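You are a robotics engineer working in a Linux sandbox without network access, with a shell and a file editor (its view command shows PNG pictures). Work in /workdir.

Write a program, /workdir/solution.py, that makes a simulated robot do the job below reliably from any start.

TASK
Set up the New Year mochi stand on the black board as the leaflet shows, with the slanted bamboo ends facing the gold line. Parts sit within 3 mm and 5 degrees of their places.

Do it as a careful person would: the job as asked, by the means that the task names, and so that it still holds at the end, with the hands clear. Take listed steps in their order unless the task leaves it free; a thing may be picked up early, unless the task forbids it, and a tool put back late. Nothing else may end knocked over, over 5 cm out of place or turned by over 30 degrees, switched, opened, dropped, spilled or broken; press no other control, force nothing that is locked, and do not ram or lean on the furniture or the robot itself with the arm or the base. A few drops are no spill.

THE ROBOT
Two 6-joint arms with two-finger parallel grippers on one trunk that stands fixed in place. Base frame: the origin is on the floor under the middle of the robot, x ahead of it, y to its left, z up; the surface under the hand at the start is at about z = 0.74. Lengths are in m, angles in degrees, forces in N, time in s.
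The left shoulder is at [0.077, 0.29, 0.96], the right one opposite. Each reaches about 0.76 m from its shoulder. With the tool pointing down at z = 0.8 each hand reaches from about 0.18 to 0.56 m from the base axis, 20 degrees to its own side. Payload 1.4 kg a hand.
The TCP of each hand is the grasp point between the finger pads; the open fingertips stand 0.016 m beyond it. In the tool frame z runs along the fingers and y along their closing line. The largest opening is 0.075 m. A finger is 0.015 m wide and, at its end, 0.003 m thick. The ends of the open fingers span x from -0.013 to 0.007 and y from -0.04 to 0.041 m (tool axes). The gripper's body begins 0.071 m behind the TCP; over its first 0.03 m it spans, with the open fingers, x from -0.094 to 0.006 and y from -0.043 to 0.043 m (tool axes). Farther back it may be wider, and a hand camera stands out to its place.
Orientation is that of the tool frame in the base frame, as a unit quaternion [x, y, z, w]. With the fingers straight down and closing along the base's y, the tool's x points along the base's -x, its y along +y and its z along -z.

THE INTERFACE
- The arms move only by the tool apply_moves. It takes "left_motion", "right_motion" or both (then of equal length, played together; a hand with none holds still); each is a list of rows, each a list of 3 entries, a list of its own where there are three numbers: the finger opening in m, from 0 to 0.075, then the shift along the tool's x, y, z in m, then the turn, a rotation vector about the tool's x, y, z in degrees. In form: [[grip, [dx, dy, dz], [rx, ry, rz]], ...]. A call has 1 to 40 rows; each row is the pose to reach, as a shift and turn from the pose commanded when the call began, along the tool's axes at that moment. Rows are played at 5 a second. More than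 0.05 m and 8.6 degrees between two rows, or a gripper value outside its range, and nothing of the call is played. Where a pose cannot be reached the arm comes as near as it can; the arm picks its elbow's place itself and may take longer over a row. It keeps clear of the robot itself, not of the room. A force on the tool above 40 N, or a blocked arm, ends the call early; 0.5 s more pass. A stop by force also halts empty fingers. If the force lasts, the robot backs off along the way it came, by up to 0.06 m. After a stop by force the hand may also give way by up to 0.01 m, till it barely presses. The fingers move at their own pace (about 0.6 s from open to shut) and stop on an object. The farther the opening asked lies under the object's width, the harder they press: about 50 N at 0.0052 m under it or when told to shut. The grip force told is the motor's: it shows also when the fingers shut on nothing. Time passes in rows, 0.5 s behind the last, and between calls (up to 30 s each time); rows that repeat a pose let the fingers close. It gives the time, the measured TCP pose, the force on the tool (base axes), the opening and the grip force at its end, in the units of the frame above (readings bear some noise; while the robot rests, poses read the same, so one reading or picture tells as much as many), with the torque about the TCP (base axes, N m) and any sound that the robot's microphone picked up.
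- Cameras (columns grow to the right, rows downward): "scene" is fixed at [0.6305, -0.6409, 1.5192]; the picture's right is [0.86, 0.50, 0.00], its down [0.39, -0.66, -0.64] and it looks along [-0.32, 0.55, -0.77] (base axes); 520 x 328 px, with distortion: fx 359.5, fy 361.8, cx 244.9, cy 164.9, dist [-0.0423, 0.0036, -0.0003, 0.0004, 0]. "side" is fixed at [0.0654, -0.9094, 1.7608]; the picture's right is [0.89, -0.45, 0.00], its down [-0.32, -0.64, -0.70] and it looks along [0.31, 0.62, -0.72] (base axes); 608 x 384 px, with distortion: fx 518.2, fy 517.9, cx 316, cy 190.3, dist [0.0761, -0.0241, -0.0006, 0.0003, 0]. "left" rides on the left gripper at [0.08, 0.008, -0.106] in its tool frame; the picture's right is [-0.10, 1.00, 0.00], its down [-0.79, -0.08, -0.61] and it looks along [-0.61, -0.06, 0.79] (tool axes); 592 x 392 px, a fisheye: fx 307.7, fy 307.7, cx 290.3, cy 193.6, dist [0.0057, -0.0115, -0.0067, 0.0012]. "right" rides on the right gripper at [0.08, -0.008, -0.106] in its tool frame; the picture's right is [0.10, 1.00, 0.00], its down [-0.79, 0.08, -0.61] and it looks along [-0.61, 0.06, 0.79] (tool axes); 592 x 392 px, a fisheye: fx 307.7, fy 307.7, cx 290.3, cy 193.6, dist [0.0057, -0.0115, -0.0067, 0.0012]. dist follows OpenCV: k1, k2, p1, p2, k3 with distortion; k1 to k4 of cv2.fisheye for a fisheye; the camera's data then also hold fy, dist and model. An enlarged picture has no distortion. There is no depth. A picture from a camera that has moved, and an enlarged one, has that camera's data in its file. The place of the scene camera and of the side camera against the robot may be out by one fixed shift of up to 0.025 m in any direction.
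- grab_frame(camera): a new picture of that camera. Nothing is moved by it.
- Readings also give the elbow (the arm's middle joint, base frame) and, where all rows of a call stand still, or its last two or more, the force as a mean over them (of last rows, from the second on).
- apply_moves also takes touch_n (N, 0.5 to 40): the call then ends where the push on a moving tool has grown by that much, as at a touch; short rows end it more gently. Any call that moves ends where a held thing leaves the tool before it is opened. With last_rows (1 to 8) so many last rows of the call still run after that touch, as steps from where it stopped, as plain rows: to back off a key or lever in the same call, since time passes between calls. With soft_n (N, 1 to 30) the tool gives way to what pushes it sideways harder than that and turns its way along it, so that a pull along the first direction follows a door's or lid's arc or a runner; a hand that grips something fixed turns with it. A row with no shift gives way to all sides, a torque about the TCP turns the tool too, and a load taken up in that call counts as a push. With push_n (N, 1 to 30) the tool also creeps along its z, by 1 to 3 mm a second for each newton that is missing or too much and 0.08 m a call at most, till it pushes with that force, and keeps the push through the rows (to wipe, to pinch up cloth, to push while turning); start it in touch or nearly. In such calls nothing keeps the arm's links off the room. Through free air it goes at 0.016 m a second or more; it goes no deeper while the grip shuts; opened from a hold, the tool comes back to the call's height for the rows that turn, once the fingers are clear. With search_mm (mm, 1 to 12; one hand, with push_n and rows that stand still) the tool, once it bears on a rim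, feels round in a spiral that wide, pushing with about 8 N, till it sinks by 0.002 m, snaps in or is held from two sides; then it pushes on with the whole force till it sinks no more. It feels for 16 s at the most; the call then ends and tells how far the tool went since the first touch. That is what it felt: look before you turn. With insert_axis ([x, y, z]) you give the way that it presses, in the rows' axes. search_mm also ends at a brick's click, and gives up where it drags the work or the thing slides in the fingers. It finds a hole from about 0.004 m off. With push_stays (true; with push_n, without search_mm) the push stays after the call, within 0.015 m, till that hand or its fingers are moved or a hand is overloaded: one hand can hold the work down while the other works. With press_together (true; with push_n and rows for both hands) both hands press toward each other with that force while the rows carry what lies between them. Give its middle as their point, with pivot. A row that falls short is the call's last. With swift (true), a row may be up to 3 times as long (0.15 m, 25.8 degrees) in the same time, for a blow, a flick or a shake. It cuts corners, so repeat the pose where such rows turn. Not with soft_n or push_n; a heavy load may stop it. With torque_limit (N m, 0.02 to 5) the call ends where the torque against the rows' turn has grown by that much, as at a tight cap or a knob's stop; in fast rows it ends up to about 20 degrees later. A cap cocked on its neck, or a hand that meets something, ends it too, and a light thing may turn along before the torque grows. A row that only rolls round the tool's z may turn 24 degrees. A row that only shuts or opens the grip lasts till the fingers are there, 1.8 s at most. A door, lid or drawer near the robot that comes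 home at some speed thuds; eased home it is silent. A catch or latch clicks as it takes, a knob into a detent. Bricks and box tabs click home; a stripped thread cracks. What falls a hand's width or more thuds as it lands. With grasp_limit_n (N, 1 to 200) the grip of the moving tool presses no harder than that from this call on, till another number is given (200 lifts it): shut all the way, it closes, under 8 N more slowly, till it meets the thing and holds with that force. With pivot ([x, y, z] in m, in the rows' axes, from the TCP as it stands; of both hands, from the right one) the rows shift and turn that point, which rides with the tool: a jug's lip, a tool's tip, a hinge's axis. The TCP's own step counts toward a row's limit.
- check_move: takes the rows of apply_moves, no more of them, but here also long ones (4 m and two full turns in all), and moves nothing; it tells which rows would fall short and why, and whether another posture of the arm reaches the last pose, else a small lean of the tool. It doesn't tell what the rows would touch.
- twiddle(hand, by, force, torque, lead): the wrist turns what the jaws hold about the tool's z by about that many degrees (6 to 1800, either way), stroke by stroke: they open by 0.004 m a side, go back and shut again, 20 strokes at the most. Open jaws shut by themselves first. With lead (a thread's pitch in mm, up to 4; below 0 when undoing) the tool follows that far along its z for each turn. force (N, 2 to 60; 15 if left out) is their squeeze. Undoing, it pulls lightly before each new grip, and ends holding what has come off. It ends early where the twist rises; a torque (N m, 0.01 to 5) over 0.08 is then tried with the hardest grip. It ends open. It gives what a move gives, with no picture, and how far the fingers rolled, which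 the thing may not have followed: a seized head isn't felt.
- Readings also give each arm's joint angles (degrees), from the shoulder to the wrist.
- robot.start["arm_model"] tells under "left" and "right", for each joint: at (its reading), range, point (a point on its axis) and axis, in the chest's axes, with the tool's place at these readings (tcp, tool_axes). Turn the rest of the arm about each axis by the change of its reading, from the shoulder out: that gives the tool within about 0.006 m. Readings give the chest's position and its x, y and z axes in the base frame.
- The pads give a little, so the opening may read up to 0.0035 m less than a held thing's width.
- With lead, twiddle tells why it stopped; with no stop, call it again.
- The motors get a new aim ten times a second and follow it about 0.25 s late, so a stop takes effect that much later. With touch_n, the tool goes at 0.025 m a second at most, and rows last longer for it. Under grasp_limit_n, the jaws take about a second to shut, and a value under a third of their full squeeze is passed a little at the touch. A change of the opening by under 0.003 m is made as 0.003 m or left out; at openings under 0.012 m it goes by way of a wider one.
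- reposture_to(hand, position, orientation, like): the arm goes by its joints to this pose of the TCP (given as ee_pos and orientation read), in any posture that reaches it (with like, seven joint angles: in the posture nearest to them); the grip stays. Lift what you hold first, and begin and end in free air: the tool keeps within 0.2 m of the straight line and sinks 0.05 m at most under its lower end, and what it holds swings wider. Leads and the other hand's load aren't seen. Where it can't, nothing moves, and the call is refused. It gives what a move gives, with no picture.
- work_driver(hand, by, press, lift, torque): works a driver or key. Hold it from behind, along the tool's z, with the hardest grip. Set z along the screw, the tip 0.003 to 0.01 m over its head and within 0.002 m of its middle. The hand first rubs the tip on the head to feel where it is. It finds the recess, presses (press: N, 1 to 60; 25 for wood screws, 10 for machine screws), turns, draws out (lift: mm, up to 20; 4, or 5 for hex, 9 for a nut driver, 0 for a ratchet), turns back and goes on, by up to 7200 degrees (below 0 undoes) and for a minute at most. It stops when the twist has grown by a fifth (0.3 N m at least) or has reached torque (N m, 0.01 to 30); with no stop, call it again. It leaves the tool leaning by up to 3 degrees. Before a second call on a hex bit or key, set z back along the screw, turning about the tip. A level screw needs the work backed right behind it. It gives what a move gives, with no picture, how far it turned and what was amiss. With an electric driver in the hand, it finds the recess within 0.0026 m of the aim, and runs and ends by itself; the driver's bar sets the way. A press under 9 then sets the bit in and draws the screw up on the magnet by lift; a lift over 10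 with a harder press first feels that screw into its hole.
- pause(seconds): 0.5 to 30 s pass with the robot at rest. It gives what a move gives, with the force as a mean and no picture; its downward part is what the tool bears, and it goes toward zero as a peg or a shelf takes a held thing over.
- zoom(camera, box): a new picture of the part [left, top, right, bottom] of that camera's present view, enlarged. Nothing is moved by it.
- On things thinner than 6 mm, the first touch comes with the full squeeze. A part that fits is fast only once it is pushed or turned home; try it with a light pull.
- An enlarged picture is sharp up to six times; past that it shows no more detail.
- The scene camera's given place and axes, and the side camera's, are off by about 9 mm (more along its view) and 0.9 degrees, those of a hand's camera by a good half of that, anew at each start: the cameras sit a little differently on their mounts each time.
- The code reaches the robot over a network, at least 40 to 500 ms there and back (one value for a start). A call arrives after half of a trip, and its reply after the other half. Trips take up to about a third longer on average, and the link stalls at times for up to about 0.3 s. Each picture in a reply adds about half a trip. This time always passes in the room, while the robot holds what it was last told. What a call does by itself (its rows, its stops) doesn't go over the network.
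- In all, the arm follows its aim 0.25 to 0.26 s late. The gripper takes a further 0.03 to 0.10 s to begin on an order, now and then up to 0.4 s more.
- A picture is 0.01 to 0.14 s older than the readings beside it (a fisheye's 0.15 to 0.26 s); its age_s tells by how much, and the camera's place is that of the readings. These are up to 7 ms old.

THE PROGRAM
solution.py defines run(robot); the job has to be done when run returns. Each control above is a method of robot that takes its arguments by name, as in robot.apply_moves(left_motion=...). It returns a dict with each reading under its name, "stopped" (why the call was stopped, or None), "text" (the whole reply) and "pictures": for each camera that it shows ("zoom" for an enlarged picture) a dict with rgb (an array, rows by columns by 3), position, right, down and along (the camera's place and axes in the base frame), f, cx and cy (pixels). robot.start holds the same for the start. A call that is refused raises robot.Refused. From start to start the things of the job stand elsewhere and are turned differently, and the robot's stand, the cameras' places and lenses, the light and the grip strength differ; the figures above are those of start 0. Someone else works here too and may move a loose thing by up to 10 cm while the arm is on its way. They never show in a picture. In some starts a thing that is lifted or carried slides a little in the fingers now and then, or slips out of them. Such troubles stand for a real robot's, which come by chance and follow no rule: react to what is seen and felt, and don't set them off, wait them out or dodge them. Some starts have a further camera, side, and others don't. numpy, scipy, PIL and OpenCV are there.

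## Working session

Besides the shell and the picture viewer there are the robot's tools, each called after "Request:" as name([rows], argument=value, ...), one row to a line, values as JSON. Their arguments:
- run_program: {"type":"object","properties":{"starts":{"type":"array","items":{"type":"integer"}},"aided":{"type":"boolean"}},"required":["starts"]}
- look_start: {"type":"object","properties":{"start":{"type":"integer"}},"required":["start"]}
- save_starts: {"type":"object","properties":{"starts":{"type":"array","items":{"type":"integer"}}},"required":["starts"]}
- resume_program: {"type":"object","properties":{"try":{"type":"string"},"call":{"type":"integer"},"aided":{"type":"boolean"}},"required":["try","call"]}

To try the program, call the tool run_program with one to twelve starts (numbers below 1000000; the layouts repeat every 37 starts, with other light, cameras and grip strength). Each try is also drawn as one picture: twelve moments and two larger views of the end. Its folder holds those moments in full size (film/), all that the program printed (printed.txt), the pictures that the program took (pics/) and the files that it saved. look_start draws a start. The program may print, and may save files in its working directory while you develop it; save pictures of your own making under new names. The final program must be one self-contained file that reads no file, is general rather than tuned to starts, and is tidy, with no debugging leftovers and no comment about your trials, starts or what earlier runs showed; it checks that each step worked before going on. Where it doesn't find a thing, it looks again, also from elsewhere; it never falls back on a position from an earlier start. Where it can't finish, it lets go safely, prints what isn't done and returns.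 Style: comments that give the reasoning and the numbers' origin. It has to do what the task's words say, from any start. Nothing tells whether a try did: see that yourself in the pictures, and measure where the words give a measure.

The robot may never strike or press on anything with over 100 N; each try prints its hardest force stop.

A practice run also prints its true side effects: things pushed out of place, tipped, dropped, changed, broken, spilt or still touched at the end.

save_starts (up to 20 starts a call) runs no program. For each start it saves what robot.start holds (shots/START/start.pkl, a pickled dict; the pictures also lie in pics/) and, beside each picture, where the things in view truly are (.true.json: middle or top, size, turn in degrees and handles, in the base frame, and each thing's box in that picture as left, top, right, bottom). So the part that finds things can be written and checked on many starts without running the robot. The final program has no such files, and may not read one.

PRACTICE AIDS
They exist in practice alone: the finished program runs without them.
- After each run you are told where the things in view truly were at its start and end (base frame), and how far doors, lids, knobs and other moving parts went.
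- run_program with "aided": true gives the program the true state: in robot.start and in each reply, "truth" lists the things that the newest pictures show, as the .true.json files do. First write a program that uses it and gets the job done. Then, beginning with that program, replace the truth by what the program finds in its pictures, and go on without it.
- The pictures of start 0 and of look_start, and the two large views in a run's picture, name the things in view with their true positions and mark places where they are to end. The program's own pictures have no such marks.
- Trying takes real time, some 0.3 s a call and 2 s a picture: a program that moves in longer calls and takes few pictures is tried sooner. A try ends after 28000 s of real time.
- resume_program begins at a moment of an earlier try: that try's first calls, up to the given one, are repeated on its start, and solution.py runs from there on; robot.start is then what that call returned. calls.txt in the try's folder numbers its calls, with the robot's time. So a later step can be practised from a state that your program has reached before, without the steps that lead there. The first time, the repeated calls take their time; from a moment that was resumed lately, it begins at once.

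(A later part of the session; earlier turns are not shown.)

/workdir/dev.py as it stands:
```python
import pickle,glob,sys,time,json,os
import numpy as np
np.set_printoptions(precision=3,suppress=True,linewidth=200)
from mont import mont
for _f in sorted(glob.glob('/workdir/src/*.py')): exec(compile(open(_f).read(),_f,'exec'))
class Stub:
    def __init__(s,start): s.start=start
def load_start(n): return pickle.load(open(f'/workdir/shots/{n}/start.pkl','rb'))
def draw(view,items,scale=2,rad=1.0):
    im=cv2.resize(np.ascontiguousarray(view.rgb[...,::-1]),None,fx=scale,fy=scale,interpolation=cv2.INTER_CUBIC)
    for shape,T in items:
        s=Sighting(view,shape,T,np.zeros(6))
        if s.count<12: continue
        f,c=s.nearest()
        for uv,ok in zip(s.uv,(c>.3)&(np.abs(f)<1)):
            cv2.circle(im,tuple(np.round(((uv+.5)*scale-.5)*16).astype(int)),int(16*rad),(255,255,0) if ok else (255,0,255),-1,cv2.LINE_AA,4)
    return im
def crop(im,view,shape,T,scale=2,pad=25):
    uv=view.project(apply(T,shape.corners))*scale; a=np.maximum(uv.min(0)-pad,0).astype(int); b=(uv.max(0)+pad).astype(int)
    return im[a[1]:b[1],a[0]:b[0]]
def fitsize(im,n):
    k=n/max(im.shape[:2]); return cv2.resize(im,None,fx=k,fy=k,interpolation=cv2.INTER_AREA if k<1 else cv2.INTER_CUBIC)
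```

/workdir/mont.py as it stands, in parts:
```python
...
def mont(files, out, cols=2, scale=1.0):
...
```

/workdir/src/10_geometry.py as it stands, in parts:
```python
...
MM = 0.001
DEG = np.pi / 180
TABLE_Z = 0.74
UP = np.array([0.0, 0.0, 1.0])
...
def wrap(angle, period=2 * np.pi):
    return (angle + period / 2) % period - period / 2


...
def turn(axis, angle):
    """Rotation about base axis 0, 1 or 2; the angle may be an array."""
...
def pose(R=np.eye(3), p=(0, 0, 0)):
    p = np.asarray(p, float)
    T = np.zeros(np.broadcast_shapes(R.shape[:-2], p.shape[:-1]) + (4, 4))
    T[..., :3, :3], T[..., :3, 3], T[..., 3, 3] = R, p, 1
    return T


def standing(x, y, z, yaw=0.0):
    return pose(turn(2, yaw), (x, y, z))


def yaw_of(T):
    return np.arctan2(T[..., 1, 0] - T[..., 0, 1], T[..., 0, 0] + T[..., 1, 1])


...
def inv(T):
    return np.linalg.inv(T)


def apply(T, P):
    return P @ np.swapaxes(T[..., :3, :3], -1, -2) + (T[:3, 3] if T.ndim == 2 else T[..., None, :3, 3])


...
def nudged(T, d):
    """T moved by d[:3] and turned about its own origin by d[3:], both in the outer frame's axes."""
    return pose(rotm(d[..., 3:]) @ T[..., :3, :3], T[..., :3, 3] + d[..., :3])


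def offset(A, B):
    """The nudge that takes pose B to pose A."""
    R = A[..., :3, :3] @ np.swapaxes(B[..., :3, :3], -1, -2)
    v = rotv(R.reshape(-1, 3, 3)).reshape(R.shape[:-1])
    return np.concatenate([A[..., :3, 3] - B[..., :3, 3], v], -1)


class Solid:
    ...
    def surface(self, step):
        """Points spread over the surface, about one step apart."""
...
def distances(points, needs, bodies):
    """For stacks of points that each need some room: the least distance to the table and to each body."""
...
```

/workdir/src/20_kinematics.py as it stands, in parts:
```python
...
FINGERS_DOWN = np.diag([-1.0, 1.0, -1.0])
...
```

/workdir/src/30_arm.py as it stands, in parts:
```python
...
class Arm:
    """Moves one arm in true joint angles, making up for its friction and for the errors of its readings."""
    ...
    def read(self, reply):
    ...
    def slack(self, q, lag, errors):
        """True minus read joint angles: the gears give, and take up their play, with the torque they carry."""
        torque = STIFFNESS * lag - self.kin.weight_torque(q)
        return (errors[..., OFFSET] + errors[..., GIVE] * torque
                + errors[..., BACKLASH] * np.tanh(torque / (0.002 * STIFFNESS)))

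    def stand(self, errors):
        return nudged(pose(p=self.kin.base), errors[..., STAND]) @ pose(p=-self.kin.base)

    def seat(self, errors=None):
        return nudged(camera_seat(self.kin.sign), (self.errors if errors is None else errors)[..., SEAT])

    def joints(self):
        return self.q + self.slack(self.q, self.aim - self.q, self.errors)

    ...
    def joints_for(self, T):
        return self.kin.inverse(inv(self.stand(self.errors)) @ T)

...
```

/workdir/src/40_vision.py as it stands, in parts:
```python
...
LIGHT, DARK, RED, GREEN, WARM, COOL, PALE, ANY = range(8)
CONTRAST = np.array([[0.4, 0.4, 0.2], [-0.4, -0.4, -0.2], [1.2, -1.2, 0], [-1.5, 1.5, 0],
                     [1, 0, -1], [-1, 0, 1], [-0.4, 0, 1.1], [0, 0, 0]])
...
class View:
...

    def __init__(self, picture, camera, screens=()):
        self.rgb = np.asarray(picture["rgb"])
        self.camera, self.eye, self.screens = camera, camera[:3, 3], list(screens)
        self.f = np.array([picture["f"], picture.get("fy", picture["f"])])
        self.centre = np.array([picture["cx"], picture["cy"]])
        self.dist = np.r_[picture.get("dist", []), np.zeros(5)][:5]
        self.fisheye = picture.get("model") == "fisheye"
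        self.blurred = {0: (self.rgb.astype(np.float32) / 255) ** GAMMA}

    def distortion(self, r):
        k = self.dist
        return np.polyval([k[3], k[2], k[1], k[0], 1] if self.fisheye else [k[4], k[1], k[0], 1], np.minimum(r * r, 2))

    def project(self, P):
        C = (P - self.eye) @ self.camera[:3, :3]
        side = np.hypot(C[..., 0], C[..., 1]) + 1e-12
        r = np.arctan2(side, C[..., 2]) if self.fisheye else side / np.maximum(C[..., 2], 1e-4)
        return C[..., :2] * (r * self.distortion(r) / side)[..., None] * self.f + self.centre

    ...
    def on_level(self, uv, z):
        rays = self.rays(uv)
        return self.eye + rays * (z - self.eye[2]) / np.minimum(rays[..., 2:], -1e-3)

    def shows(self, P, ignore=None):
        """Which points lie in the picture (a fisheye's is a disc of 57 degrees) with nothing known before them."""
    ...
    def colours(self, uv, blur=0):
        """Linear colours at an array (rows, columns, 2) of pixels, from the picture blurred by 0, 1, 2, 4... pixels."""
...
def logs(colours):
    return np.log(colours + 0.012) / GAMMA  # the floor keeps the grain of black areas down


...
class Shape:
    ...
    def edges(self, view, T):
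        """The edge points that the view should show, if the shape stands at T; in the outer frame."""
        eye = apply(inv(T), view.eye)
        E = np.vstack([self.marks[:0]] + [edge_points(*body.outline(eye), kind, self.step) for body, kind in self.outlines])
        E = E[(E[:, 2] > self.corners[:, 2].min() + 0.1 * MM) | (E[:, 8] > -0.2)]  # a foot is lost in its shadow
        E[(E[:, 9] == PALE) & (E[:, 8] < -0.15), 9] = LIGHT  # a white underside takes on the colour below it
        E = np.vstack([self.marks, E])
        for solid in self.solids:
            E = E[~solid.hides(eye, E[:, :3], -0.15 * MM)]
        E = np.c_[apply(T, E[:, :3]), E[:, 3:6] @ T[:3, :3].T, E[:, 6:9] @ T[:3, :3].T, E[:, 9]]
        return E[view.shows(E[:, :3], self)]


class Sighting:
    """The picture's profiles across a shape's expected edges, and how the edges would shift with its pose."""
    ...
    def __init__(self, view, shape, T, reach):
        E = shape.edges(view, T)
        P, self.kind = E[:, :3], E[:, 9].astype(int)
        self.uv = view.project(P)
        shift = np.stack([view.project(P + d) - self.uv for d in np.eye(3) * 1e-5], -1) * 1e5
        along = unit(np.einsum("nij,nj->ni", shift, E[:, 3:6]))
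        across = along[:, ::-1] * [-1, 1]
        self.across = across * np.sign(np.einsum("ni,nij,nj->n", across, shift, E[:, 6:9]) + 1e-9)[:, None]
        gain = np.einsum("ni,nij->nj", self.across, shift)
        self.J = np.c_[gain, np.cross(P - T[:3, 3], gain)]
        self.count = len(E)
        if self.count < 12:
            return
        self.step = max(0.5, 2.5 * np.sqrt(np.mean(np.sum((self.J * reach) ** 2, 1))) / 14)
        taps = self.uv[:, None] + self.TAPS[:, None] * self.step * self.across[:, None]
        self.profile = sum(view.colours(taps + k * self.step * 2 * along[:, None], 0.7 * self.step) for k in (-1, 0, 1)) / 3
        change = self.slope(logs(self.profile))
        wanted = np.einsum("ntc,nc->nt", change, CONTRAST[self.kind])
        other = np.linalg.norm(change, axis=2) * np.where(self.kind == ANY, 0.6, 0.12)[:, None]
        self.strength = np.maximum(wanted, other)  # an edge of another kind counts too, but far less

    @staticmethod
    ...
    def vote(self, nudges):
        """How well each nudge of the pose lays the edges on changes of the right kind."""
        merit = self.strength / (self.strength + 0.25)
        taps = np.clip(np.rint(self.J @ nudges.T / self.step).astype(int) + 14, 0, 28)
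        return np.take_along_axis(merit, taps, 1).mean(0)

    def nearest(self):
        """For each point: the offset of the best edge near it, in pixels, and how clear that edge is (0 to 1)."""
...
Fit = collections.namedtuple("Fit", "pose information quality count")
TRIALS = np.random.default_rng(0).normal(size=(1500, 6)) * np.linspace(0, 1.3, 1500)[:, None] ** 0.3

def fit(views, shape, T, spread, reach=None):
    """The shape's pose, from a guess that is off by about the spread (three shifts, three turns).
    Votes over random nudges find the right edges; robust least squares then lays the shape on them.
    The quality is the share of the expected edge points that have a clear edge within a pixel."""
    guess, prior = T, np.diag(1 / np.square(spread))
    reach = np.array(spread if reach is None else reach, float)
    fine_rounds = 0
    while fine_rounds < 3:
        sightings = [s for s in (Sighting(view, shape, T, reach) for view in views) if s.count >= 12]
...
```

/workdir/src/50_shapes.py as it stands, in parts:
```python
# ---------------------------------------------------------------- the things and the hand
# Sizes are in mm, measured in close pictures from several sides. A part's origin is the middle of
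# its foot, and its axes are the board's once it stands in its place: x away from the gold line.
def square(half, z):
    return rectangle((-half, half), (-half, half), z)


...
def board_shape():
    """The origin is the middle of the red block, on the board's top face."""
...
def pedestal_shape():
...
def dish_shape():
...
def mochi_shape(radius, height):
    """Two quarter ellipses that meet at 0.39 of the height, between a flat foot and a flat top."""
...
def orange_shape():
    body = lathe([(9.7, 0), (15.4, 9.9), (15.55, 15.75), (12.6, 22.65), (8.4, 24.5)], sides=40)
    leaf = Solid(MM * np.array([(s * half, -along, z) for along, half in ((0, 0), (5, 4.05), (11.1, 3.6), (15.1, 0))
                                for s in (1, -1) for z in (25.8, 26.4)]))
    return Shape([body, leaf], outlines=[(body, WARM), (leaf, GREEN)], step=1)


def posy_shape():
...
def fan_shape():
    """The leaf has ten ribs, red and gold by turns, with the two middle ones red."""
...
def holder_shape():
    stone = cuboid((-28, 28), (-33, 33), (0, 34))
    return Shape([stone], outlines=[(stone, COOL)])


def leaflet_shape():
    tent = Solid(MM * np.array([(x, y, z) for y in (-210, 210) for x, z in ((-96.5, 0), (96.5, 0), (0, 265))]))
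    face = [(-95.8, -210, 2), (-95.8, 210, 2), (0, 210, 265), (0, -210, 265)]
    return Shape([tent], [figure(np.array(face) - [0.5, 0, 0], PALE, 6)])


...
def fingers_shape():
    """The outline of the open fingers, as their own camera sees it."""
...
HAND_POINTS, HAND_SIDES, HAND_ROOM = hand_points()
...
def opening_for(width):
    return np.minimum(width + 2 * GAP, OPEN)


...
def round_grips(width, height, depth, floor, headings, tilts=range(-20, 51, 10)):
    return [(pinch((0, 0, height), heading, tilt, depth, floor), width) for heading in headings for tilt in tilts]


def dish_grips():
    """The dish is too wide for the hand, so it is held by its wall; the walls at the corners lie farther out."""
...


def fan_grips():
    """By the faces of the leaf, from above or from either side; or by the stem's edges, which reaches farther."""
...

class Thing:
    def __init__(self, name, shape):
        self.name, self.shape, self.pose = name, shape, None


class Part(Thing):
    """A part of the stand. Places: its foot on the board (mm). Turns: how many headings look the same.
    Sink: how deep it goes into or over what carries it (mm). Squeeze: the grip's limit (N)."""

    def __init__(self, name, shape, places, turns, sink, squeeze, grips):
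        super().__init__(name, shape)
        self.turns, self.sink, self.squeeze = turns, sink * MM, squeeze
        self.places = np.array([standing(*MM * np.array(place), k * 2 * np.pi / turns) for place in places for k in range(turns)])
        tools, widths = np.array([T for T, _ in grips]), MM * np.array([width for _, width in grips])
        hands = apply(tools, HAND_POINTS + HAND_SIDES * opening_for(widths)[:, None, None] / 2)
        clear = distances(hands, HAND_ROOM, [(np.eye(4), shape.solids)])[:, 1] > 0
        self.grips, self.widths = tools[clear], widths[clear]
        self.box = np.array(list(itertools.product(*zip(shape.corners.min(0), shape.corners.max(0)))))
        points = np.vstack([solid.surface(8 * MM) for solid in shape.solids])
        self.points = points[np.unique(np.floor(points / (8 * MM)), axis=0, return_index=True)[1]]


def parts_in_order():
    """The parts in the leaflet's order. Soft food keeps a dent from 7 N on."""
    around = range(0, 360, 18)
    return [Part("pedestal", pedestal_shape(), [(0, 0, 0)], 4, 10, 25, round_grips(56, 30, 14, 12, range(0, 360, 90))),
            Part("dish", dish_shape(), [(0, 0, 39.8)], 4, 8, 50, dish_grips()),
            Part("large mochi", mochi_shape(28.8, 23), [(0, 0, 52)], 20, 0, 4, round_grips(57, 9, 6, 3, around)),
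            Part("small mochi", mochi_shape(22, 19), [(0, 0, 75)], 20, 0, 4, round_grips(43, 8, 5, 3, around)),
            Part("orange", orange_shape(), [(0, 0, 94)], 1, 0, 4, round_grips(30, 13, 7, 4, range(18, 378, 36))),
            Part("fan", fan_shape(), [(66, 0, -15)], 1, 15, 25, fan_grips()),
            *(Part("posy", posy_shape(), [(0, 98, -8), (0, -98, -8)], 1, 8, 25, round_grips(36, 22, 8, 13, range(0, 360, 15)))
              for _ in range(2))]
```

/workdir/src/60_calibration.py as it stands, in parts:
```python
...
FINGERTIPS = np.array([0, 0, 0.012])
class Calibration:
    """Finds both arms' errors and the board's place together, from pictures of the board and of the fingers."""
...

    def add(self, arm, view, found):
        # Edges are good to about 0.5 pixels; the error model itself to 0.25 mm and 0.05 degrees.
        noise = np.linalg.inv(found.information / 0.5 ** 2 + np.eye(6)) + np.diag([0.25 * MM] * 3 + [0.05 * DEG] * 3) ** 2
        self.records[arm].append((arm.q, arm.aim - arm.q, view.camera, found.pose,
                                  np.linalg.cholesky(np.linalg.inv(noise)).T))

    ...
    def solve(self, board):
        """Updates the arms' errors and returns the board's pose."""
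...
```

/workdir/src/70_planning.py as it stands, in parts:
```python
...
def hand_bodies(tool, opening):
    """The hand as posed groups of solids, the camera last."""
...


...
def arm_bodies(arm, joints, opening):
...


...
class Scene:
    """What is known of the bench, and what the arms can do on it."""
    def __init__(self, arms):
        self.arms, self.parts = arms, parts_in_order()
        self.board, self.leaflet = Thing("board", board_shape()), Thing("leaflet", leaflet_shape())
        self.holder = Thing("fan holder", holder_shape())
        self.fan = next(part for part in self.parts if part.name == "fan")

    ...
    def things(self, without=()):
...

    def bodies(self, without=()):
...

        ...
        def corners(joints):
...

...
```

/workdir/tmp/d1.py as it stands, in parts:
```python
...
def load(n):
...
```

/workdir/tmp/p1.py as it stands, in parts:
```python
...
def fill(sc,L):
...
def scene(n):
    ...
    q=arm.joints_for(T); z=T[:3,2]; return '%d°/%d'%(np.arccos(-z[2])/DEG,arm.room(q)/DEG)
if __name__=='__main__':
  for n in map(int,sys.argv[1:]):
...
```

```bash
cd /workdir; python3 - <<'E'
import re
def sub(f,a,b,n=1):
    s=open(f).read(); assert s.count(a)>=1,(f,a); open(f,'w').write(s.replace(a,b) if n==0 else s.replace(a,b,n))
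# vision: tidy the fit, add patches
sub('src/40_vision.py','''    def __init__(self, picture, camera, screens=()):
        self.rgb = np.asarray(picture["rgb"])
        self.camera, self.eye, self.screens = camera, camera[:3, 3], list(screens)
''','''    def __init__(self, picture, camera, screens=()):
        self.rgb = np.asarray(picture["rgb"])
        self.camera, self.screens = camera, list(screens)
''')
sub('src/40_vision.py','''    def distortion(self, r):''','''    @property
    def eye(self):
        return self.camera[:3, 3]

    def distortion(self, r):''')
s=open('src/40_vision.py').read()
i=s.index('def fit(views')
s=s[:i]+'''def fit(views, shape, T, spread):
    """The shape's pose, from a guess that is off by about the spread (three shifts, three turns).
    Votes over random nudges find the right edges; robust least squares then lays the shape on them.
    The quality is the share of the expected edge points that have a clear edge within a pixel."""
    guess, prior, reach = T, np.diag(1 / np.square(spread)), np.array(spread, float)
    fine_rounds = 0
    while fine_rounds < 3:
        sightings = [s for s in (Sighting(view, shape, T, reach) for view in views) if s.count >= 12]
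        if not sightings:
            return Fit(T, np.zeros((6, 6)), 0.0, 0)
        if max(s.step for s in sightings) > 0.5:
            nudges = TRIALS * reach
            strayed = (offset(T, guess) + nudges) / spread
            votes = sum(s.vote(nudges) for s in sightings) / len(sightings) - 0.002 * np.sum(strayed ** 2, 1)
            T = nudged(T, nudges[np.argsort(votes)[-5:]].mean(0))
        else:
            J, d = np.vstack([s.J for s in sightings]), np.zeros(6)
            found, clear = np.hstack([s.nearest() for s in sightings])
            for scale in (3, 2, 1.4, 1, 1)[2 * (fine_rounds > 0):]:
                weight = clear / (1 + ((found - J @ d) / scale) ** 2) ** 2
                information = J.T @ (J * weight[:, None])
                d = np.linalg.solve(information + prior, J.T @ (weight * found) - prior @ offset(T, guess))
            T, fine_rounds = nudged(T, d), fine_rounds + 1
        reach *= 0.5
    return Fit(T, information, float(np.mean(clear * (np.abs(found - J @ d) < 1))), len(J))


def spread(across, up, lean, yaw):
    """Uncertainty of a pose, from mm and degrees."""
    return np.array([across * MM, across * MM, up * MM, lean * DEG, lean * DEG, yaw * DEG])


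def climb(views, shape, T, spread):
    """Fits again from each result for as long as that helps, which carries a poor guess farther."""
    best = fit(views, shape, T, spread)
    for _ in range(3):
        found = best if best.quality > 0.85 else fit(views, shape, best.pose, spread)
        if found.quality < best.quality + 0.02:
            break
        best = found
    return best


# A patch of colour that gives a thing away: weights that make its colour, as against the table's,
# exceed 1; its height over the thing's foot in mm; and the least and most area it shows, in mm squared.
Patch = collections.namedtuple("Patch", "colour height areas")
IS_RED, IS_WHITE, IS_ORANGE = CONTRAST[RED] / 0.55, CONTRAST[PALE] / 0.55, CONTRAST[WARM] / 0.33
IS_GREEN, IS_DARK = np.array([-1, 2, -1]) / 0.45, CONTRAST[DARK] / 0.25


def patches(view, table_colour, patch, foot):
    """Where the foot would be for each such patch in the view. Dark patches are not sought on known things."""
    mask = ((logs(view.blurred[0]) - table_colour) @ patch.colour > 1).astype(np.uint8)
    if patch.colour is IS_DARK:
        v, u = np.nonzero(mask)
        mask[v, u] = view.shows(view.on_level(np.c_[u, v], foot - 0.01))
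        mask = cv2.morphologyEx(mask, cv2.MORPH_OPEN, np.ones((3, 3)))
    size = 9 if patch.colour is IS_DARK or patch.height > 100 else 3  # joins a pedestal's faces, a fan's ribs
    _, _, stats, middles = cv2.connectedComponentsWithStats(cv2.morphologyEx(mask, cv2.MORPH_CLOSE, np.ones((size, size))))
    P = view.on_level(middles, foot + patch.height * MM)
    areas = stats[:, cv2.CC_STAT_AREA] * (np.linalg.norm(P - view.eye, axis=1) / view.f[0] / MM) ** 2
    return P[(areas > patch.areas[0]) & (areas < patch.areas[1])] - patch.height * MM * UP
'''
open('src/40_vision.py','w').write(s)

s=open('src/50_shapes.py').read()
i=s.index('class Thing:')
s=s[:i]+'''class Thing:
    def __init__(self, name, shape, patch=None):
        self.name, self.shape, self.patch, self.pose = name, shape, patch, None
        self.box = np.array(list(itertools.product(*zip(shape.corners.min(0), shape.corners.max(0)))))
        points = np.vstack([solid.surface(8 * MM) for solid in shape.solids])
        self.points = points[np.unique(np.floor(points / (8 * MM)), axis=0, return_index=True)[1]]


class Part(Thing):
    """A part of the stand. Places: its foot on the board (mm). Turns: how many headings look the same.
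    Sink: how deep it goes into or over what carries it (mm). Squeeze: the grip's limit (N)."""

    def __init__(self, name, shape, patch, places, turns, sink, squeeze, grips):
        super().__init__(name, shape, patch)
        self.turns, self.sink, self.squeeze = turns, sink * MM, squeeze
        self.places = np.array([standing(*MM * np.array(place), k * 2 * np.pi / turns) for place in places for k in range(turns)])
        tools, widths = np.array([T for T, _ in grips]), MM * np.array([width for _, width in grips])
        hands = apply(tools, HAND_POINTS + HAND_SIDES * opening_for(widths)[:, None, None] / 2)
        clear = distances(hands, HAND_ROOM, [(np.eye(4), shape.solids)])[:, 1] > 0
        self.grips, self.widths = tools[clear], widths[clear]


def parts_in_order():
    """The parts in the leaflet's order. Soft food keeps a dent from 7 N on."""
    around = range(0, 360, 18)
    return [Part("pedestal", pedestal_shape(), Patch(IS_DARK, 30, (900, 7000)), [(0, 0, 0)], 4, 10, 25,
                 round_grips(56, 30, 14, 12, range(0, 360, 90))),
            Part("dish", dish_shape(), Patch(IS_WHITE, 13, (700, 4000)), [(0, 0, 39.8)], 4, 8, 50, dish_grips()),
            Part("large mochi", mochi_shape(28.8, 23), Patch(IS_WHITE, 12, (900, 3500)), [(0, 0, 52)], 20, 0, 4,
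                 round_grips(57, 9, 6, 3, around)),
            Part("small mochi", mochi_shape(22, 19), Patch(IS_WHITE, 10, (500, 2200)), [(0, 0, 75)], 20, 0, 4,
                 round_grips(43, 8, 5, 3, around)),
            Part("orange", orange_shape(), Patch(IS_ORANGE, 11, (200, 1500)), [(0, 0, 94)], 1, 0, 4,
                 round_grips(30, 13, 7, 4, range(18, 378, 36))),
            Part("fan", fan_shape(), Patch(IS_RED, 122, (700, 5500)), [(66, 0, -15)], 1, 15, 25, fan_grips()),
            *(Part("posy", posy_shape(), Patch(IS_GREEN, 52, (300, 2500)), [(0, 98, -8), (0, -98, -8)], 1, 8, 25,
                   round_grips(36, 22, 8, 13, range(0, 360, 15))) for _ in range(2))]
'''
open('src/50_shapes.py','w').write(s)
sub('src/70_planning.py','''        self.board, self.leaflet = Thing("board", board_shape()), Thing("leaflet", leaflet_shape())
        self.holder = Thing("fan holder", holder_shape())
''','''        self.board = Thing("board", board_shape(), Patch(IS_RED, 8, (600, 3500)))
        self.leaflet, self.holder = Thing("leaflet", leaflet_shape()), Thing("fan holder", holder_shape())
''')
sub('src/60_calibration.py','''    def add(self, arm, view, found):''','''    def add(self, view, found):''')
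sub('src/60_calibration.py','''        self.records[arm].append((arm.q, arm.aim - arm.q, view.camera, found.pose,
                                  np.linalg.cholesky(np.linalg.inv(noise)).T))''','''        self.records[view.arm].append((view.q, view.lag, view.camera, found.pose, np.linalg.cholesky(np.linalg.inv(noise)).T))''')
E
cat > src/80_eyes.py <<'E'


# ---------------------------------------------------------------- looking

BOARD_Z = TABLE_Z + 0.022
FAN_FOOT_Z = TABLE_Z + 0.007  # in its holder
BENCH = (0.22, -0.62), (0.82, 0.62)  # corners of the stretch of table where the job's things may be
GOOD = 0.6  # right fits have a quality of 0.7 to 1, wrong ones seldom over 0.5


class HandView(View):
    """A hand camera's picture, kept with the arm's readings so that it can be placed anew after a calibration."""

    def __init__(self, picture, arm):
        super().__init__(picture, None)
        self.arm, self.q, self.lag, self.opening = arm, arm.q, arm.aim - arm.q, arm.width

    def tool(self):
        return self.arm.tool(self.q + self.arm.slack(self.q, self.lag, self.arm.errors))


class Eyes:
    """Finds the things in the hand cameras' pictures. The fixed cameras are too far off and miss parts of the table."""

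    def __init__(self, robot, scene):
        self.robot, self.scene = robot, scene
        self.calibration, self.table_colour = Calibration(scene.arms), {}

    def update(self, views):
        """Places the views, and what may hide things in them, by what is now known."""
        for view in views:
            other = self.scene.other(view.arm)
            view.camera = view.tool() @ view.arm.seat()
            view.screens = [(None, *body, 2 * MM) for body in hand_bodies(view.tool(), view.opening)[:-1]]
            view.screens += [(thing.shape, thing.pose, thing.shape.solids, 1.5 * MM) for thing in self.scene.things()]
            if view is views[-1] or view.q is view.arm.q:
                view.screens += [(None, *body, 5 * MM) for body in arm_bodies(other, other.joints(), other.width)]
        return views

    def whole(self, arm):
        return self.update([HandView(self.robot.grab_frame(camera=arm.side)["pictures"][arm.side], arm)])[0]

    def close_up(self, view, points):
        """An enlarged picture round these points; it shows finer detail than the whole one."""
        uv, size = view.project(points), np.array(view.rgb.shape[1::-1])
        half = min(max(0.6 * np.ptp(uv, axis=0).max(), 50), size[1] / 2 - 1)
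        middle = np.clip((uv.min(0) + uv.max(0)) / 2, half, size - half)
        reply = self.robot.zoom(camera=view.arm.side, box=[int(c) for c in (*(middle - half), *(middle + half))])
        return self.update([HandView(reply["pictures"]["zoom"], view.arm)])[0]

    def calibrate(self, views):
        """From the first pictures: each camera's colour of the table and seat on its hand, the board and the arms' errors."""
        board, grid = self.scene.board, np.mgrid[0.3:0.62:0.02, -0.5:0.5:0.02].reshape(2, -1).T
        table = np.c_[grid, np.full(len(grid), TABLE_Z)]
        for arm in self.scene.arms:
            own = [view for view in self.update(views) if view.arm is arm]
            self.table_colour[arm] = np.median(np.vstack(
                [logs(view.colours(view.project(table[view.shows(table)])[None], 2))[0] for view in own]), 0)
            for view in own:
                view.camera, view.screens = arm.seat(), []
            found = climb(own, fingers_shape(), np.eye(4), spread(5, 5, 0.5, 0.5))
            if found.quality > GOOD:
                self.calibration.tips[arm] = apply(inv(arm.seat()) @ found.pose, FINGERTIPS)
        # At first a camera's direction is off by up to 7 degrees, so each view is searched by itself.
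        for rough in True, False:
            self.calibration.records, seen = {arm: [] for arm in self.scene.arms}, []
            for view in self.update(views):
                if rough:
                    guesses = [standing(*spot, yaw * DEG) for yaw in (0, -15, 15, -30, 30) for spot in self.spots(view, board, BOARD_Z)]
                for T in guesses if rough else [board.pose]:
                    found = climb([view], board.shape, T, spread(10, 12, 3.5, 3.5) if rough else spread(3, 3, 1, 1))
                    if found.quality > 0.8 and found.count > 150:
                        self.calibration.add(view, found)
                        seen.append(found.pose)
                        break
            if not all(self.calibration.records.values()):
                return False
            board.pose = self.calibration.solve(standing(*seen[0][:2, 3], BOARD_Z, yaw_of(seen[0])))
        return True

    def spots(self, view, thing, foot):
        P = patches(view, self.table_colour[view.arm], thing.patch, foot)
        return P[np.all((P[:, :2] > BENCH[0]) & (P[:, :2] < BENCH[1]), 1)]

    def find_leaflet(self, views):
        """It stands behind the board, 0.2 to 0.3 m from the red block."""
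        leaflet = self.scene.leaflet
        fits = [fit(self.update(views), leaflet.shape, self.scene.board.pose @ standing(0.24, y, TABLE_Z - BOARD_Z), spread(25, 1, 0.3, 5))
                for y in (0, -0.07, 0.07)]
        found = climb(views, leaflet.shape, max(fits, key=lambda f: f.quality).pose, spread(10, 1, 0.3, 2))
        return found

    def find(self, part, views, near=None):
        """Looks for a part that stands on the table at every patch of its colour, or those within 0.13 m of a place."""
        others = self.scene.bodies([part, self.scene.holder] if part is self.scene.fan else [part])
        yaws = np.arange(-60, 61, 30) if part is self.scene.fan else np.arange(0, 360 / part.turns, 30)
        tries = []
        for view in self.update(views):
            for spot in self.spots(view, part, FAN_FOOT_Z if part is self.scene.fan else TABLE_Z):
                if (near is None or np.linalg.norm(spot - near) < 0.13) and distances(spot[None] + 0.012 * UP, 0, others)[1:].min() > 0.008:
                    tries.append((np.linalg.norm(spot - view.eye), view, spot))
        best, merit = None, GOOD - 0.25
        for distance, view, spot in sorted(tries, key=lambda t: t[0]):
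            handicap = 0.3 * distance  # far off, even a wrong shape comes within a pixel
            for yaw in yaws if 0.95 - handicap > merit else []:
                found = fit([view], part.shape, standing(*spot, yaw * DEG), spread(6, 1.5, 0.7, 12))
                if found.quality - handicap - 10 / (found.count + 1) > merit:
                    best, merit = found, found.quality - handicap - 10 / (found.count + 1)
        return best
E
cat > tmp/d5.py <<'E'
import sys; sys.path.insert(0,'tmp')
from dev import *
from p1 import fill
def survey(n,run='009'):
    S,st=pickle.load(open(f'runs/{run}_start{n}/shots.pkl','rb'))
    stub=Stub(st); arms=[Arm(stub,s) for s in('left','right')]; sc=Scene(arms); tr=Scene(arms); fill(tr,st['truth']); V=[]
    for s in S:
        a=arms[s['side']=='right']; a.q,a.aim=s['q'],s['aim']; V.append(HandView(s['pic'],a))
    for a in arms: a.q=a.aim=a.joints_for(pose(turn(2,a.kin.sign*-50*DEG)@FINGERS_DOWN,(.22,-a.kin.sign*.52,.99)))
    return Eyes(stub,sc),sc,tr,V
if __name__=='__main__':
  for n in map(int,sys.argv[1:]):
    eyes,sc,tr,V=survey(n); t0=time.time(); ok=eyes.calibrate(V); G=sc.board.pose@inv(tr.board.pose)
    out=[str(ok),str([len(r) for r in eyes.calibration.records.values()]),'%.0fs'%(time.time()-t0)]
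    f=eyes.find_leaflet(V); sc.leaflet.pose=f.pose; out.append('leaf %.2f'%f.quality+(' %.0f %.0f %.0f'%tuple(offset(f.pose,G@tr.leaflet.pose)[[0,1,5]]/[MM,MM,DEG]) if tr.leaflet.pose is not None else ''))
    for i in (5,1,6,7,4,2,3,0):
        p=sc.parts[i]; f=eyes.find(p,V)
        if f is None: out.append('| '+p.name[:3]+' NONE'); continue
        p.pose=f.pose; c=[offset(f.pose,G@t.pose) for t in tr.parts if t.name==p.name and t.pose is not None]
        if not c: out.append('| %s %.2f ?'%(p.name[:3],f.quality)); continue
        d=min(c,key=lambda d:np.linalg.norm(d[:2]))
        out.append('| %s %.2f %.0f %.0f°'%(p.name[:3],f.quality,np.linalg.norm(d[:2])/MM,wrap(d[5],2*np.pi/p.turns)/DEG))
    print(n,*out,'%.0fs'%(time.time()-t0),flush=True)
E
export OMP_NUM_THREADS=1 OPENBLAS_NUM_THREADS=1; (python3 tmp/d5.py 1 3 4 5 6 7 > tmp/a.txt 2>&1 & python3 tmp/d5.py 8 11 13 14 16 19 > tmp/b.txt 2>&1; wait); cat tmp/a.txt tmp/b.txt
```

```text
1 True [4, 4] 1s leaf 0.70 | fan 0.89 5 0° | dis 0.83 1 0° | pos 0.81 1 1° | pos 0.65 7 7° | ora 1.00 1 -3° | lar 0.72 5 -0° | sma 1.00 2 5° | ped 0.97 0 -0° 21s
3 True [4, 4] 1s leaf 0.77 | fan 0.88 2 -0° | dis 0.83 1 0° | pos 0.77 2 -2° | pos 0.62 3 1° | ora 0.92 0 2° | lar 1.00 2 4° | sma NONE | ped 0.87 1 0° 16s
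4 True [4, 4] 1s leaf 0.64 1 3 1 | fan 0.88 4 0° | dis 0.82 1 -0° | pos 0.75 2 0° | pos 0.70 1 -6° | ora 0.91 0 13° | lar 0.97 5 -1° | sma NONE | ped 0.91 0 0° 17s
5 True [4, 4] 1s leaf 0.72 | fan 0.94 7 1° | dis 0.78 1 0° | pos 0.90 3 -37° | pos 0.77 2 1° | ora 0.95 1 -1° | lar 1.00 3 7° | sma 0.64 4 1° | ped 0.95 0 -0° 24s
6 True [4, 4] 1s leaf 0.73 | fan 0.90 6 -0° | dis 0.96 1 0° | pos 0.89 2 1° | pos 0.83 1 1° | ora 1.00 0 -2° | lar 0.90 9 5° | sma 0.64 4 6° | ped 0.96 1 0° 20s
7 True [4, 4] 1s leaf 0.72 1 0 -0 | fan 0.86 6 -1° | dis 0.90 1 0° | pos 0.83 1 -2° | pos 0.74 2 1° | ora 0.97 1 1° | lar 0.93 7 4° | sma 0.89 2 4° | ped 0.98 1 -0° 19s
8 True [3, 4] 1s leaf 0.70 1 1 -0 | fan 0.90 7 0° | dis 0.87 2 -0° | pos 0.71 1 1° | pos 0.74 2 1° | ora 0.96 2 -1° | lar 0.79 8 -5° | sma 0.71 3 -7° | ped 1.00 1 -0° 19s
11 True [4, 4] 1s leaf 0.61 1 -2 0 | fan 0.91 8 1° | dis 0.87 0 -0° | pos 0.84 1 0° | pos 0.78 2 -0° | ora 1.00 1 -0° | lar 0.85 5 -2° | sma 0.61 4 2° | ped 0.92 2 0° 21s
13 True [4, 4] 1s leaf 0.67 1 0 0 | fan 0.93 4 1° | dis 0.90 1 0° | pos 0.81 1 -0° | pos 0.78 0 -4° | ora 0.95 0 -1° | lar 1.00 2 -3° | sma 0.65 3 -1° | ped 0.93 1 -0° 18s
14 True [4, 4] 1s leaf 0.77 2 -0 0 | fan 0.92 8 0° | dis 0.97 1 0° | pos 0.79 1 -1° | pos 0.79 2 6° | ora 0.82 1 2° | lar 0.88 6 -5° | sma 0.98 3 8° | ped 0.98 1 -0° 18s
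16 True [4, 4] 1s leaf 0.72 2 -0 -0 | fan 0.97 3 -0° | dis 0.97 1 0° | pos 0.88 1 1° | pos 0.83 3 -1° | ora 0.91 1 -1° | lar 0.91 5 8° | sma 0.69 2 -7° | ped 0.96 2 -0° 19s
19 True [4, 4] 1s leaf 0.69 2 -1 -0 | fan 0.91 4 -0° | dis 0.91 1 -0° | pos 0.84 0 -8° | pos 0.75 0 0° | ora 1.00 0 -2° | lar 0.74 7 -9° | sma 0.63 3 -4° | ped 0.96 1 1° 21s
```

```bash
cd /workdir; cat > tmp/d6.py <<'E'
from d5 import *
ims=[]
for n in (3,6,19):
    eyes,sc,tr,V=survey(n); eyes.calibrate(V); G=sc.board.pose@inv(tr.board.pose); eyes.update(V)
    print(offset(tr.fan.pose,tr.holder.pose)/MM)
    for i in (2,3):
        p=sc.parts[i]; T=G@tr.parts[i].pose
        vs=sorted([v for v in V if v.shows(apply(T,p.box)).all()],key=lambda v:np.linalg.norm(v.eye-T[:3,3]))[:3]
        for v in vs:
            f=fit([v],p.shape,T,spread(3,1.5,.7,1)); print(n,p.name,round(f.quality,2),offset(f.pose,T)[:3]/MM, len(eyes.spots(v,p,.74)))
            ims.append(fitsize(crop(draw(v,[(p.shape,T)],6,1.5),v,p.shape,T,6),260))
mont(ims,'tmp/s.png',6)
E
python3 tmp/d6.py
```

```text
[-1.  1.  7.  0.  0.  0.]
3 large mochi 1.0 [ 2.383 -0.538 -3.842] 2
3 large mochi 0.61 [ 1.2    2.79  -1.854] 1
3 large mochi 0.53 [ 0.831 -2.645 -0.298] 2
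3 small mochi 0.53 [ 2.311 -0.62  -0.195] 2
3 small mochi 0.57 [ 1.71  -1.266 -0.232] 2
3 small mochi 0.0 [0. 0. 0.] 2
[-1.  0.  7.  0.  0.  0.]
6 large mochi 0.8 [ 3.927  0.779 -2.701] 4
6 large mochi 0.68 [ 2.716  3.021 -0.981] 1
6 large mochi 0.84 [ 3.732 -5.614 -2.244] 2
6 small mochi 0.51 [ 0.9   -0.32  -1.527] 5
6 small mochi 0.53 [ 0.565  0.5   -0.779] 4
6 small mochi 0.64 [ 0.214 -2.026 -0.136] 3
[-2.  0.  7.  0.  0.  0.]
19 large mochi 0.98 [ 2.926 -0.651 -4.164] 2
19 large mochi 0.61 [ 1.399 -3.203 -1.579] 2
19 large mochi 0.53 [ 0.845  2.202 -0.374] 4
19 small mochi 0.66 [ 2.615  2.122 -2.301] 4
19 small mochi 0.51 [ 0.103  1.243 -0.371] 2
19 small mochi 0.56 [ 0.227 -1.553 -0.716] 3
```

View /workdir/tmp/s.png

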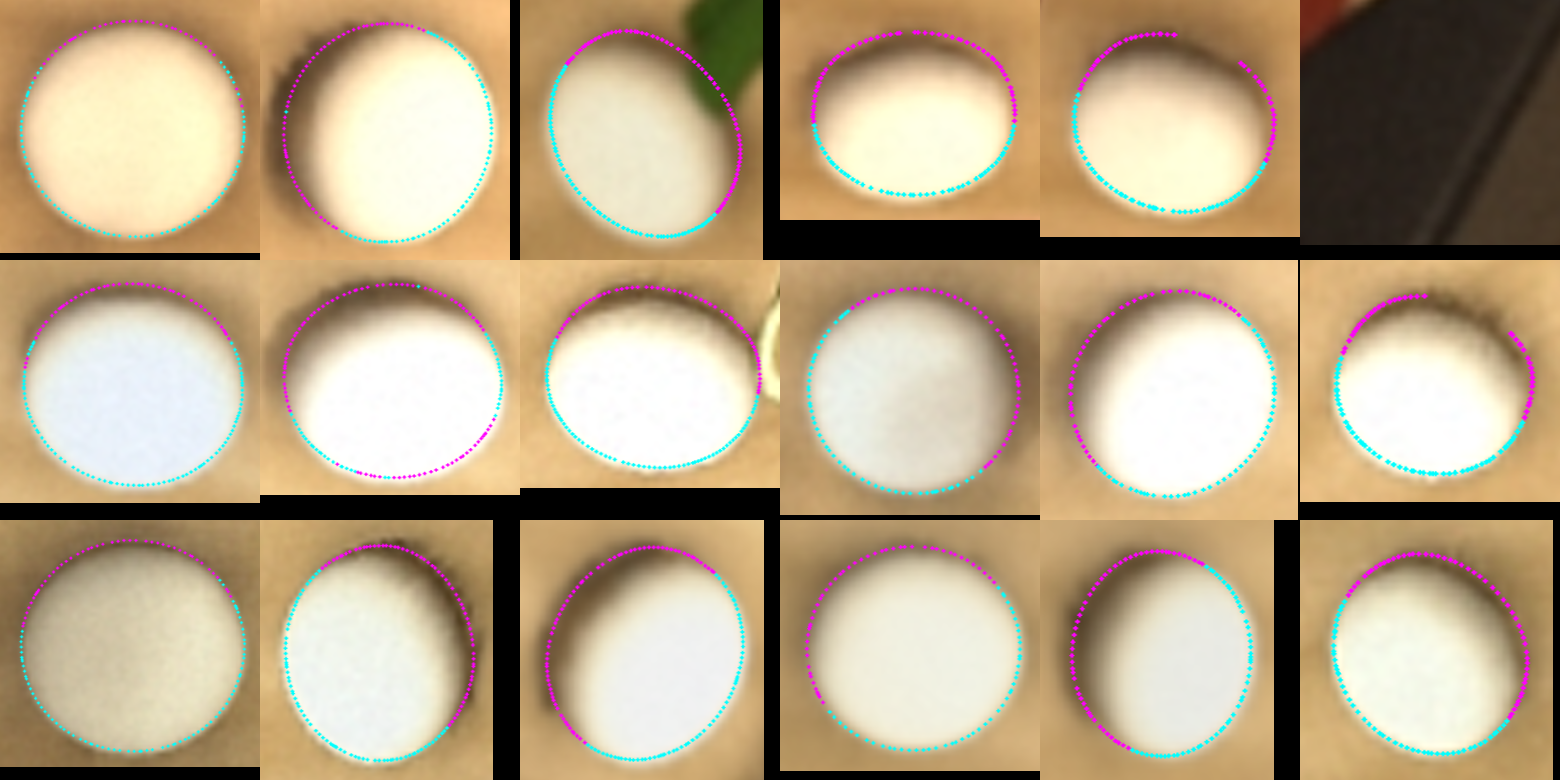

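```bash
cd /workdir; cat > tmp/ed.py <<'E'
def sub(f,a,b):
    f='/workdir/src/'+f if not f.startswith(('/','exp','tmp')) else f
    s=open(f).read(); assert s.count(a)==1,(f,a,s.count(a)); open(f,'w').write(s.replace(a,b))
E
python3 - <<'E'
import sys; sys.path.insert(0,'tmp')
from ed import sub
f='40_vision.py'
sub(f,'''        E[(E[:, 9] == PALE) & (E[:, 8] < -0.15), 9] = LIGHT  # a white underside takes on the colour below it
''','''        E = E[(E[:, 9] != PALE) | (E[:, 8] > -0.05)]  # and so is a white underside
''')
sub(f,'''        self.J = np.c_[gain, np.cross(P - T[:3, 3], gain)]
        self.count = len(E)
        if self.count < 12:
            return
        self.step = max(0.5, 2.5 * np.sqrt(np.mean(np.sum((self.J * reach) ** 2, 1))) / 14)
        taps = self.uv[:, None] + self.TAPS[:, None] * self.step * self.across[:, None]
        self.profile = sum(view.colours(taps + k * self.step * 2 * along[:, None], 0.7 * self.step) for k in (-1, 0, 1)) / 3
''','''        self.count = len(E)
        if self.count < 12:
            return
        # Offsets count in pixels, or in the shapes' own accuracy of 0.35 mm where a pixel is finer than that.
        grain = max(1, 0.35 * MM * np.linalg.norm(gain, axis=1).mean())
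        self.J = np.c_[gain, np.cross(P - T[:3, 3], gain)] / grain
        self.step = max(0.5, 2.5 * np.sqrt(np.mean(np.sum((self.J * reach) ** 2, 1))) / 14)
        pitch = self.step * grain
        taps = self.uv[:, None] + self.TAPS[:, None] * pitch * self.across[:, None]
        self.profile = sum(view.colours(taps + k * pitch * 2 * along[:, None], 0.7 * pitch) for k in (-1, 0, 1)) / 3
''')
sub(f,'''                d = np.linalg.solve(information + prior, J.T @ (weight * found) - prior @ offset(T, guess))
''','''                trust = max(1, len(J) / 60) * prior  # neighbouring points err together, so only some 60 count
                d = np.linalg.solve(information + trust, J.T @ (weight * found) - trust @ offset(T, guess))
''')
E
cat > tmp/d6.py <<'E'
from d5 import *
ims=[]
for n in (5,11,14):
    eyes,sc,tr,V=survey(n); eyes.calibrate(V); G=sc.board.pose@inv(tr.board.pose); eyes.update(V)
    for p,T in((sc.fan,G@tr.fan.pose),(sc.holder,G@tr.holder.pose)):
        vs=sorted([v for v in V if v.shows(apply(T,p.box)).all()],key=lambda v:np.linalg.norm(v.eye-T[:3,3]))[:3]
        for v in vs:
            f=fit([v],p.shape,T,spread(3,1.5,.7,5)); print(n,p.name,round(f.quality,2),offset(f.pose,T)/([MM]*3+[DEG]*3))
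            ims.append(fitsize(crop(draw(v,[(p.shape,T)],4,1.5),v,p.shape,T,4),300))
mont(ims,'tmp/s.png',6)
E
python3 tmp/d6.py
export OMP_NUM_THREADS=1 OPENBLAS_NUM_THREADS=1; (python3 tmp/d5.py 1 3 4 5 6 7 > tmp/a.txt 2>&1 & python3 tmp/d5.py 8 11 13 14 16 19 > tmp/b.txt 2>&1; wait); cat tmp/a.txt tmp/b.txt
```

```text
5 fan 0.9 [ 0.286  0.09  -0.724 -0.163 -0.011 -1.074]
5 fan 0.93 [ 0.23  -0.034 -0.909  0.324 -0.16   1.433]
5 fan 0.85 [ 0.052  0.091 -0.131 -0.25  -0.039 -1.463]
5 fan holder 0.76 [ 0.15  -0.295 -0.179 -0.026  0.081  0.818]
5 fan holder 0.8 [-0.658 -0.366 -0.434 -0.096  0.004 -0.54 ]
5 fan holder 0.77 [-0.329 -0.092 -0.446  0.018  0.044  1.145]
1 True [4, 4] 1s leaf 0.61 | fan 0.89 3 -0° | dis 0.83 1 -0° | pos 0.82 1 -2° | pos 0.58 4 10° | ora 1.00 1 -1° | lar 1.00 2 1° | sma 1.00 1 5° | ped 0.97 0 -0° 25s
3 True [4, 4] 1s leaf 0.66 | fan 0.88 2 0° | dis 0.82 1 0° | pos 0.77 1 -2° | pos 0.62 2 -1° | ora 0.92 0 2° | lar 1.00 1 2° | sma 0.98 3 3° | ped 0.87 1 0° 25s
4 True [4, 4] 1s leaf 0.53 5 1 0 | fan 0.87 2 0° | dis 0.83 0 -0° | pos 0.76 2 -4° | pos 0.69 2 -5° | ora 0.91 1 16° | lar 0.95 1 -6° | sma 0.90 1 1° | ped 0.91 0 0° 28s
5 True [4, 4] 1s leaf 0.60 | fan 0.93 3 4° | dis 0.79 2 0° | pos 0.90 3 -37° | pos 0.79 0 6° | ora 0.97 0 6° | lar 1.00 2 5° | sma 1.00 2 5° | ped 0.96 1 -0° 28s
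6 True [4, 4] 1s leaf 0.73 | fan 0.91 5 -1° | dis 0.96 1 0° | pos 0.88 2 1° | pos 0.81 1 3° | ora 1.00 2 1° | lar 1.00 2 9° | sma 0.95 1 5° | ped 0.96 2 1° 29s
7 True [4, 4] 1s leaf 0.65 5 0 -0 | fan 0.87 2 -1° | dis 0.90 1 0° | pos 0.79 1 -3° | pos 0.75 1 1° | ora 0.97 1 4° | lar 1.00 1 3° | sma 0.94 0 1° | ped 0.98 1 -0° 23s
8 True [3, 4] 1s leaf 0.59 5 -0 -0 | fan 0.89 2 -1° | dis 0.88 0 -0° | pos 0.73 0 2° | pos 0.75 3 5° | ora 0.96 2 -4° | lar 1.00 4 -3° | sma 0.92 1 8° | ped 1.00 1 -0° 23s
11 True [4, 4] 1s leaf 0.52 6 -1 0 | fan 0.91 5 3° | dis 0.87 1 -0° | pos 0.85 0 1° | pos 0.79 1 0° | ora 1.00 0 1° | lar 1.00 2 -2° | sma 0.98 2 3° | ped 0.92 3 0° 29s
13 True [4, 4] 1s leaf 0.63 5 1 0 | fan 0.92 3 2° | dis 0.89 1 -0° | pos 0.82 1 -3° | pos 0.79 2 -6° | ora 0.94 0 -0° | lar 0.98 1 -1° | sma 0.91 0 -2° | ped 0.93 2 -0° 30s
14 True [4, 4] 1s leaf 0.76 1 -0 0 | fan 0.87 3 -0° | dis 0.97 1 0° | pos 0.79 1 5° | pos 0.78 1 6° | ora 0.79 2 2° | lar 1.00 4 9° | sma 1.00 0 2° | ped 0.98 1 -0° 22s
16 True [4, 4] 1s leaf 0.60 5 -0 0 | fan 0.97 2 -0° | dis 0.98 0 0° | pos 0.88 1 -0° | pos 0.79 3 -0° | ora 0.87 0 -4° | lar 1.00 4 5° | sma 1.00 1 8° | ped 0.96 2 -0° 30s
19 True [4, 4] 1s leaf 0.58 4 -1 -1 | fan 0.91 3 0° | dis 0.91 0 -0° | pos 0.86 0 -9° | pos 0.76 0 0° | ora 1.00 1 -5° | lar 0.97 2 5° | sma 0.92 1 -9° | ped 0.96 1 0° 24sTraceback (most recent call last):
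  File "/workdir/tmp/d6.py", line 5, in <module>
    for p,T in((sc.fan,G@tr.fan.pose),(sc.holder,G@tr.holder.pose)):
                                                 ~^~~~~~~~~~~~~~~
ValueError: matmul: Input operand 1 does not have enough dimensions (has 0, gufunc core with signature (n?,k),(k,m?)->(n?,m?) requires 1)
```

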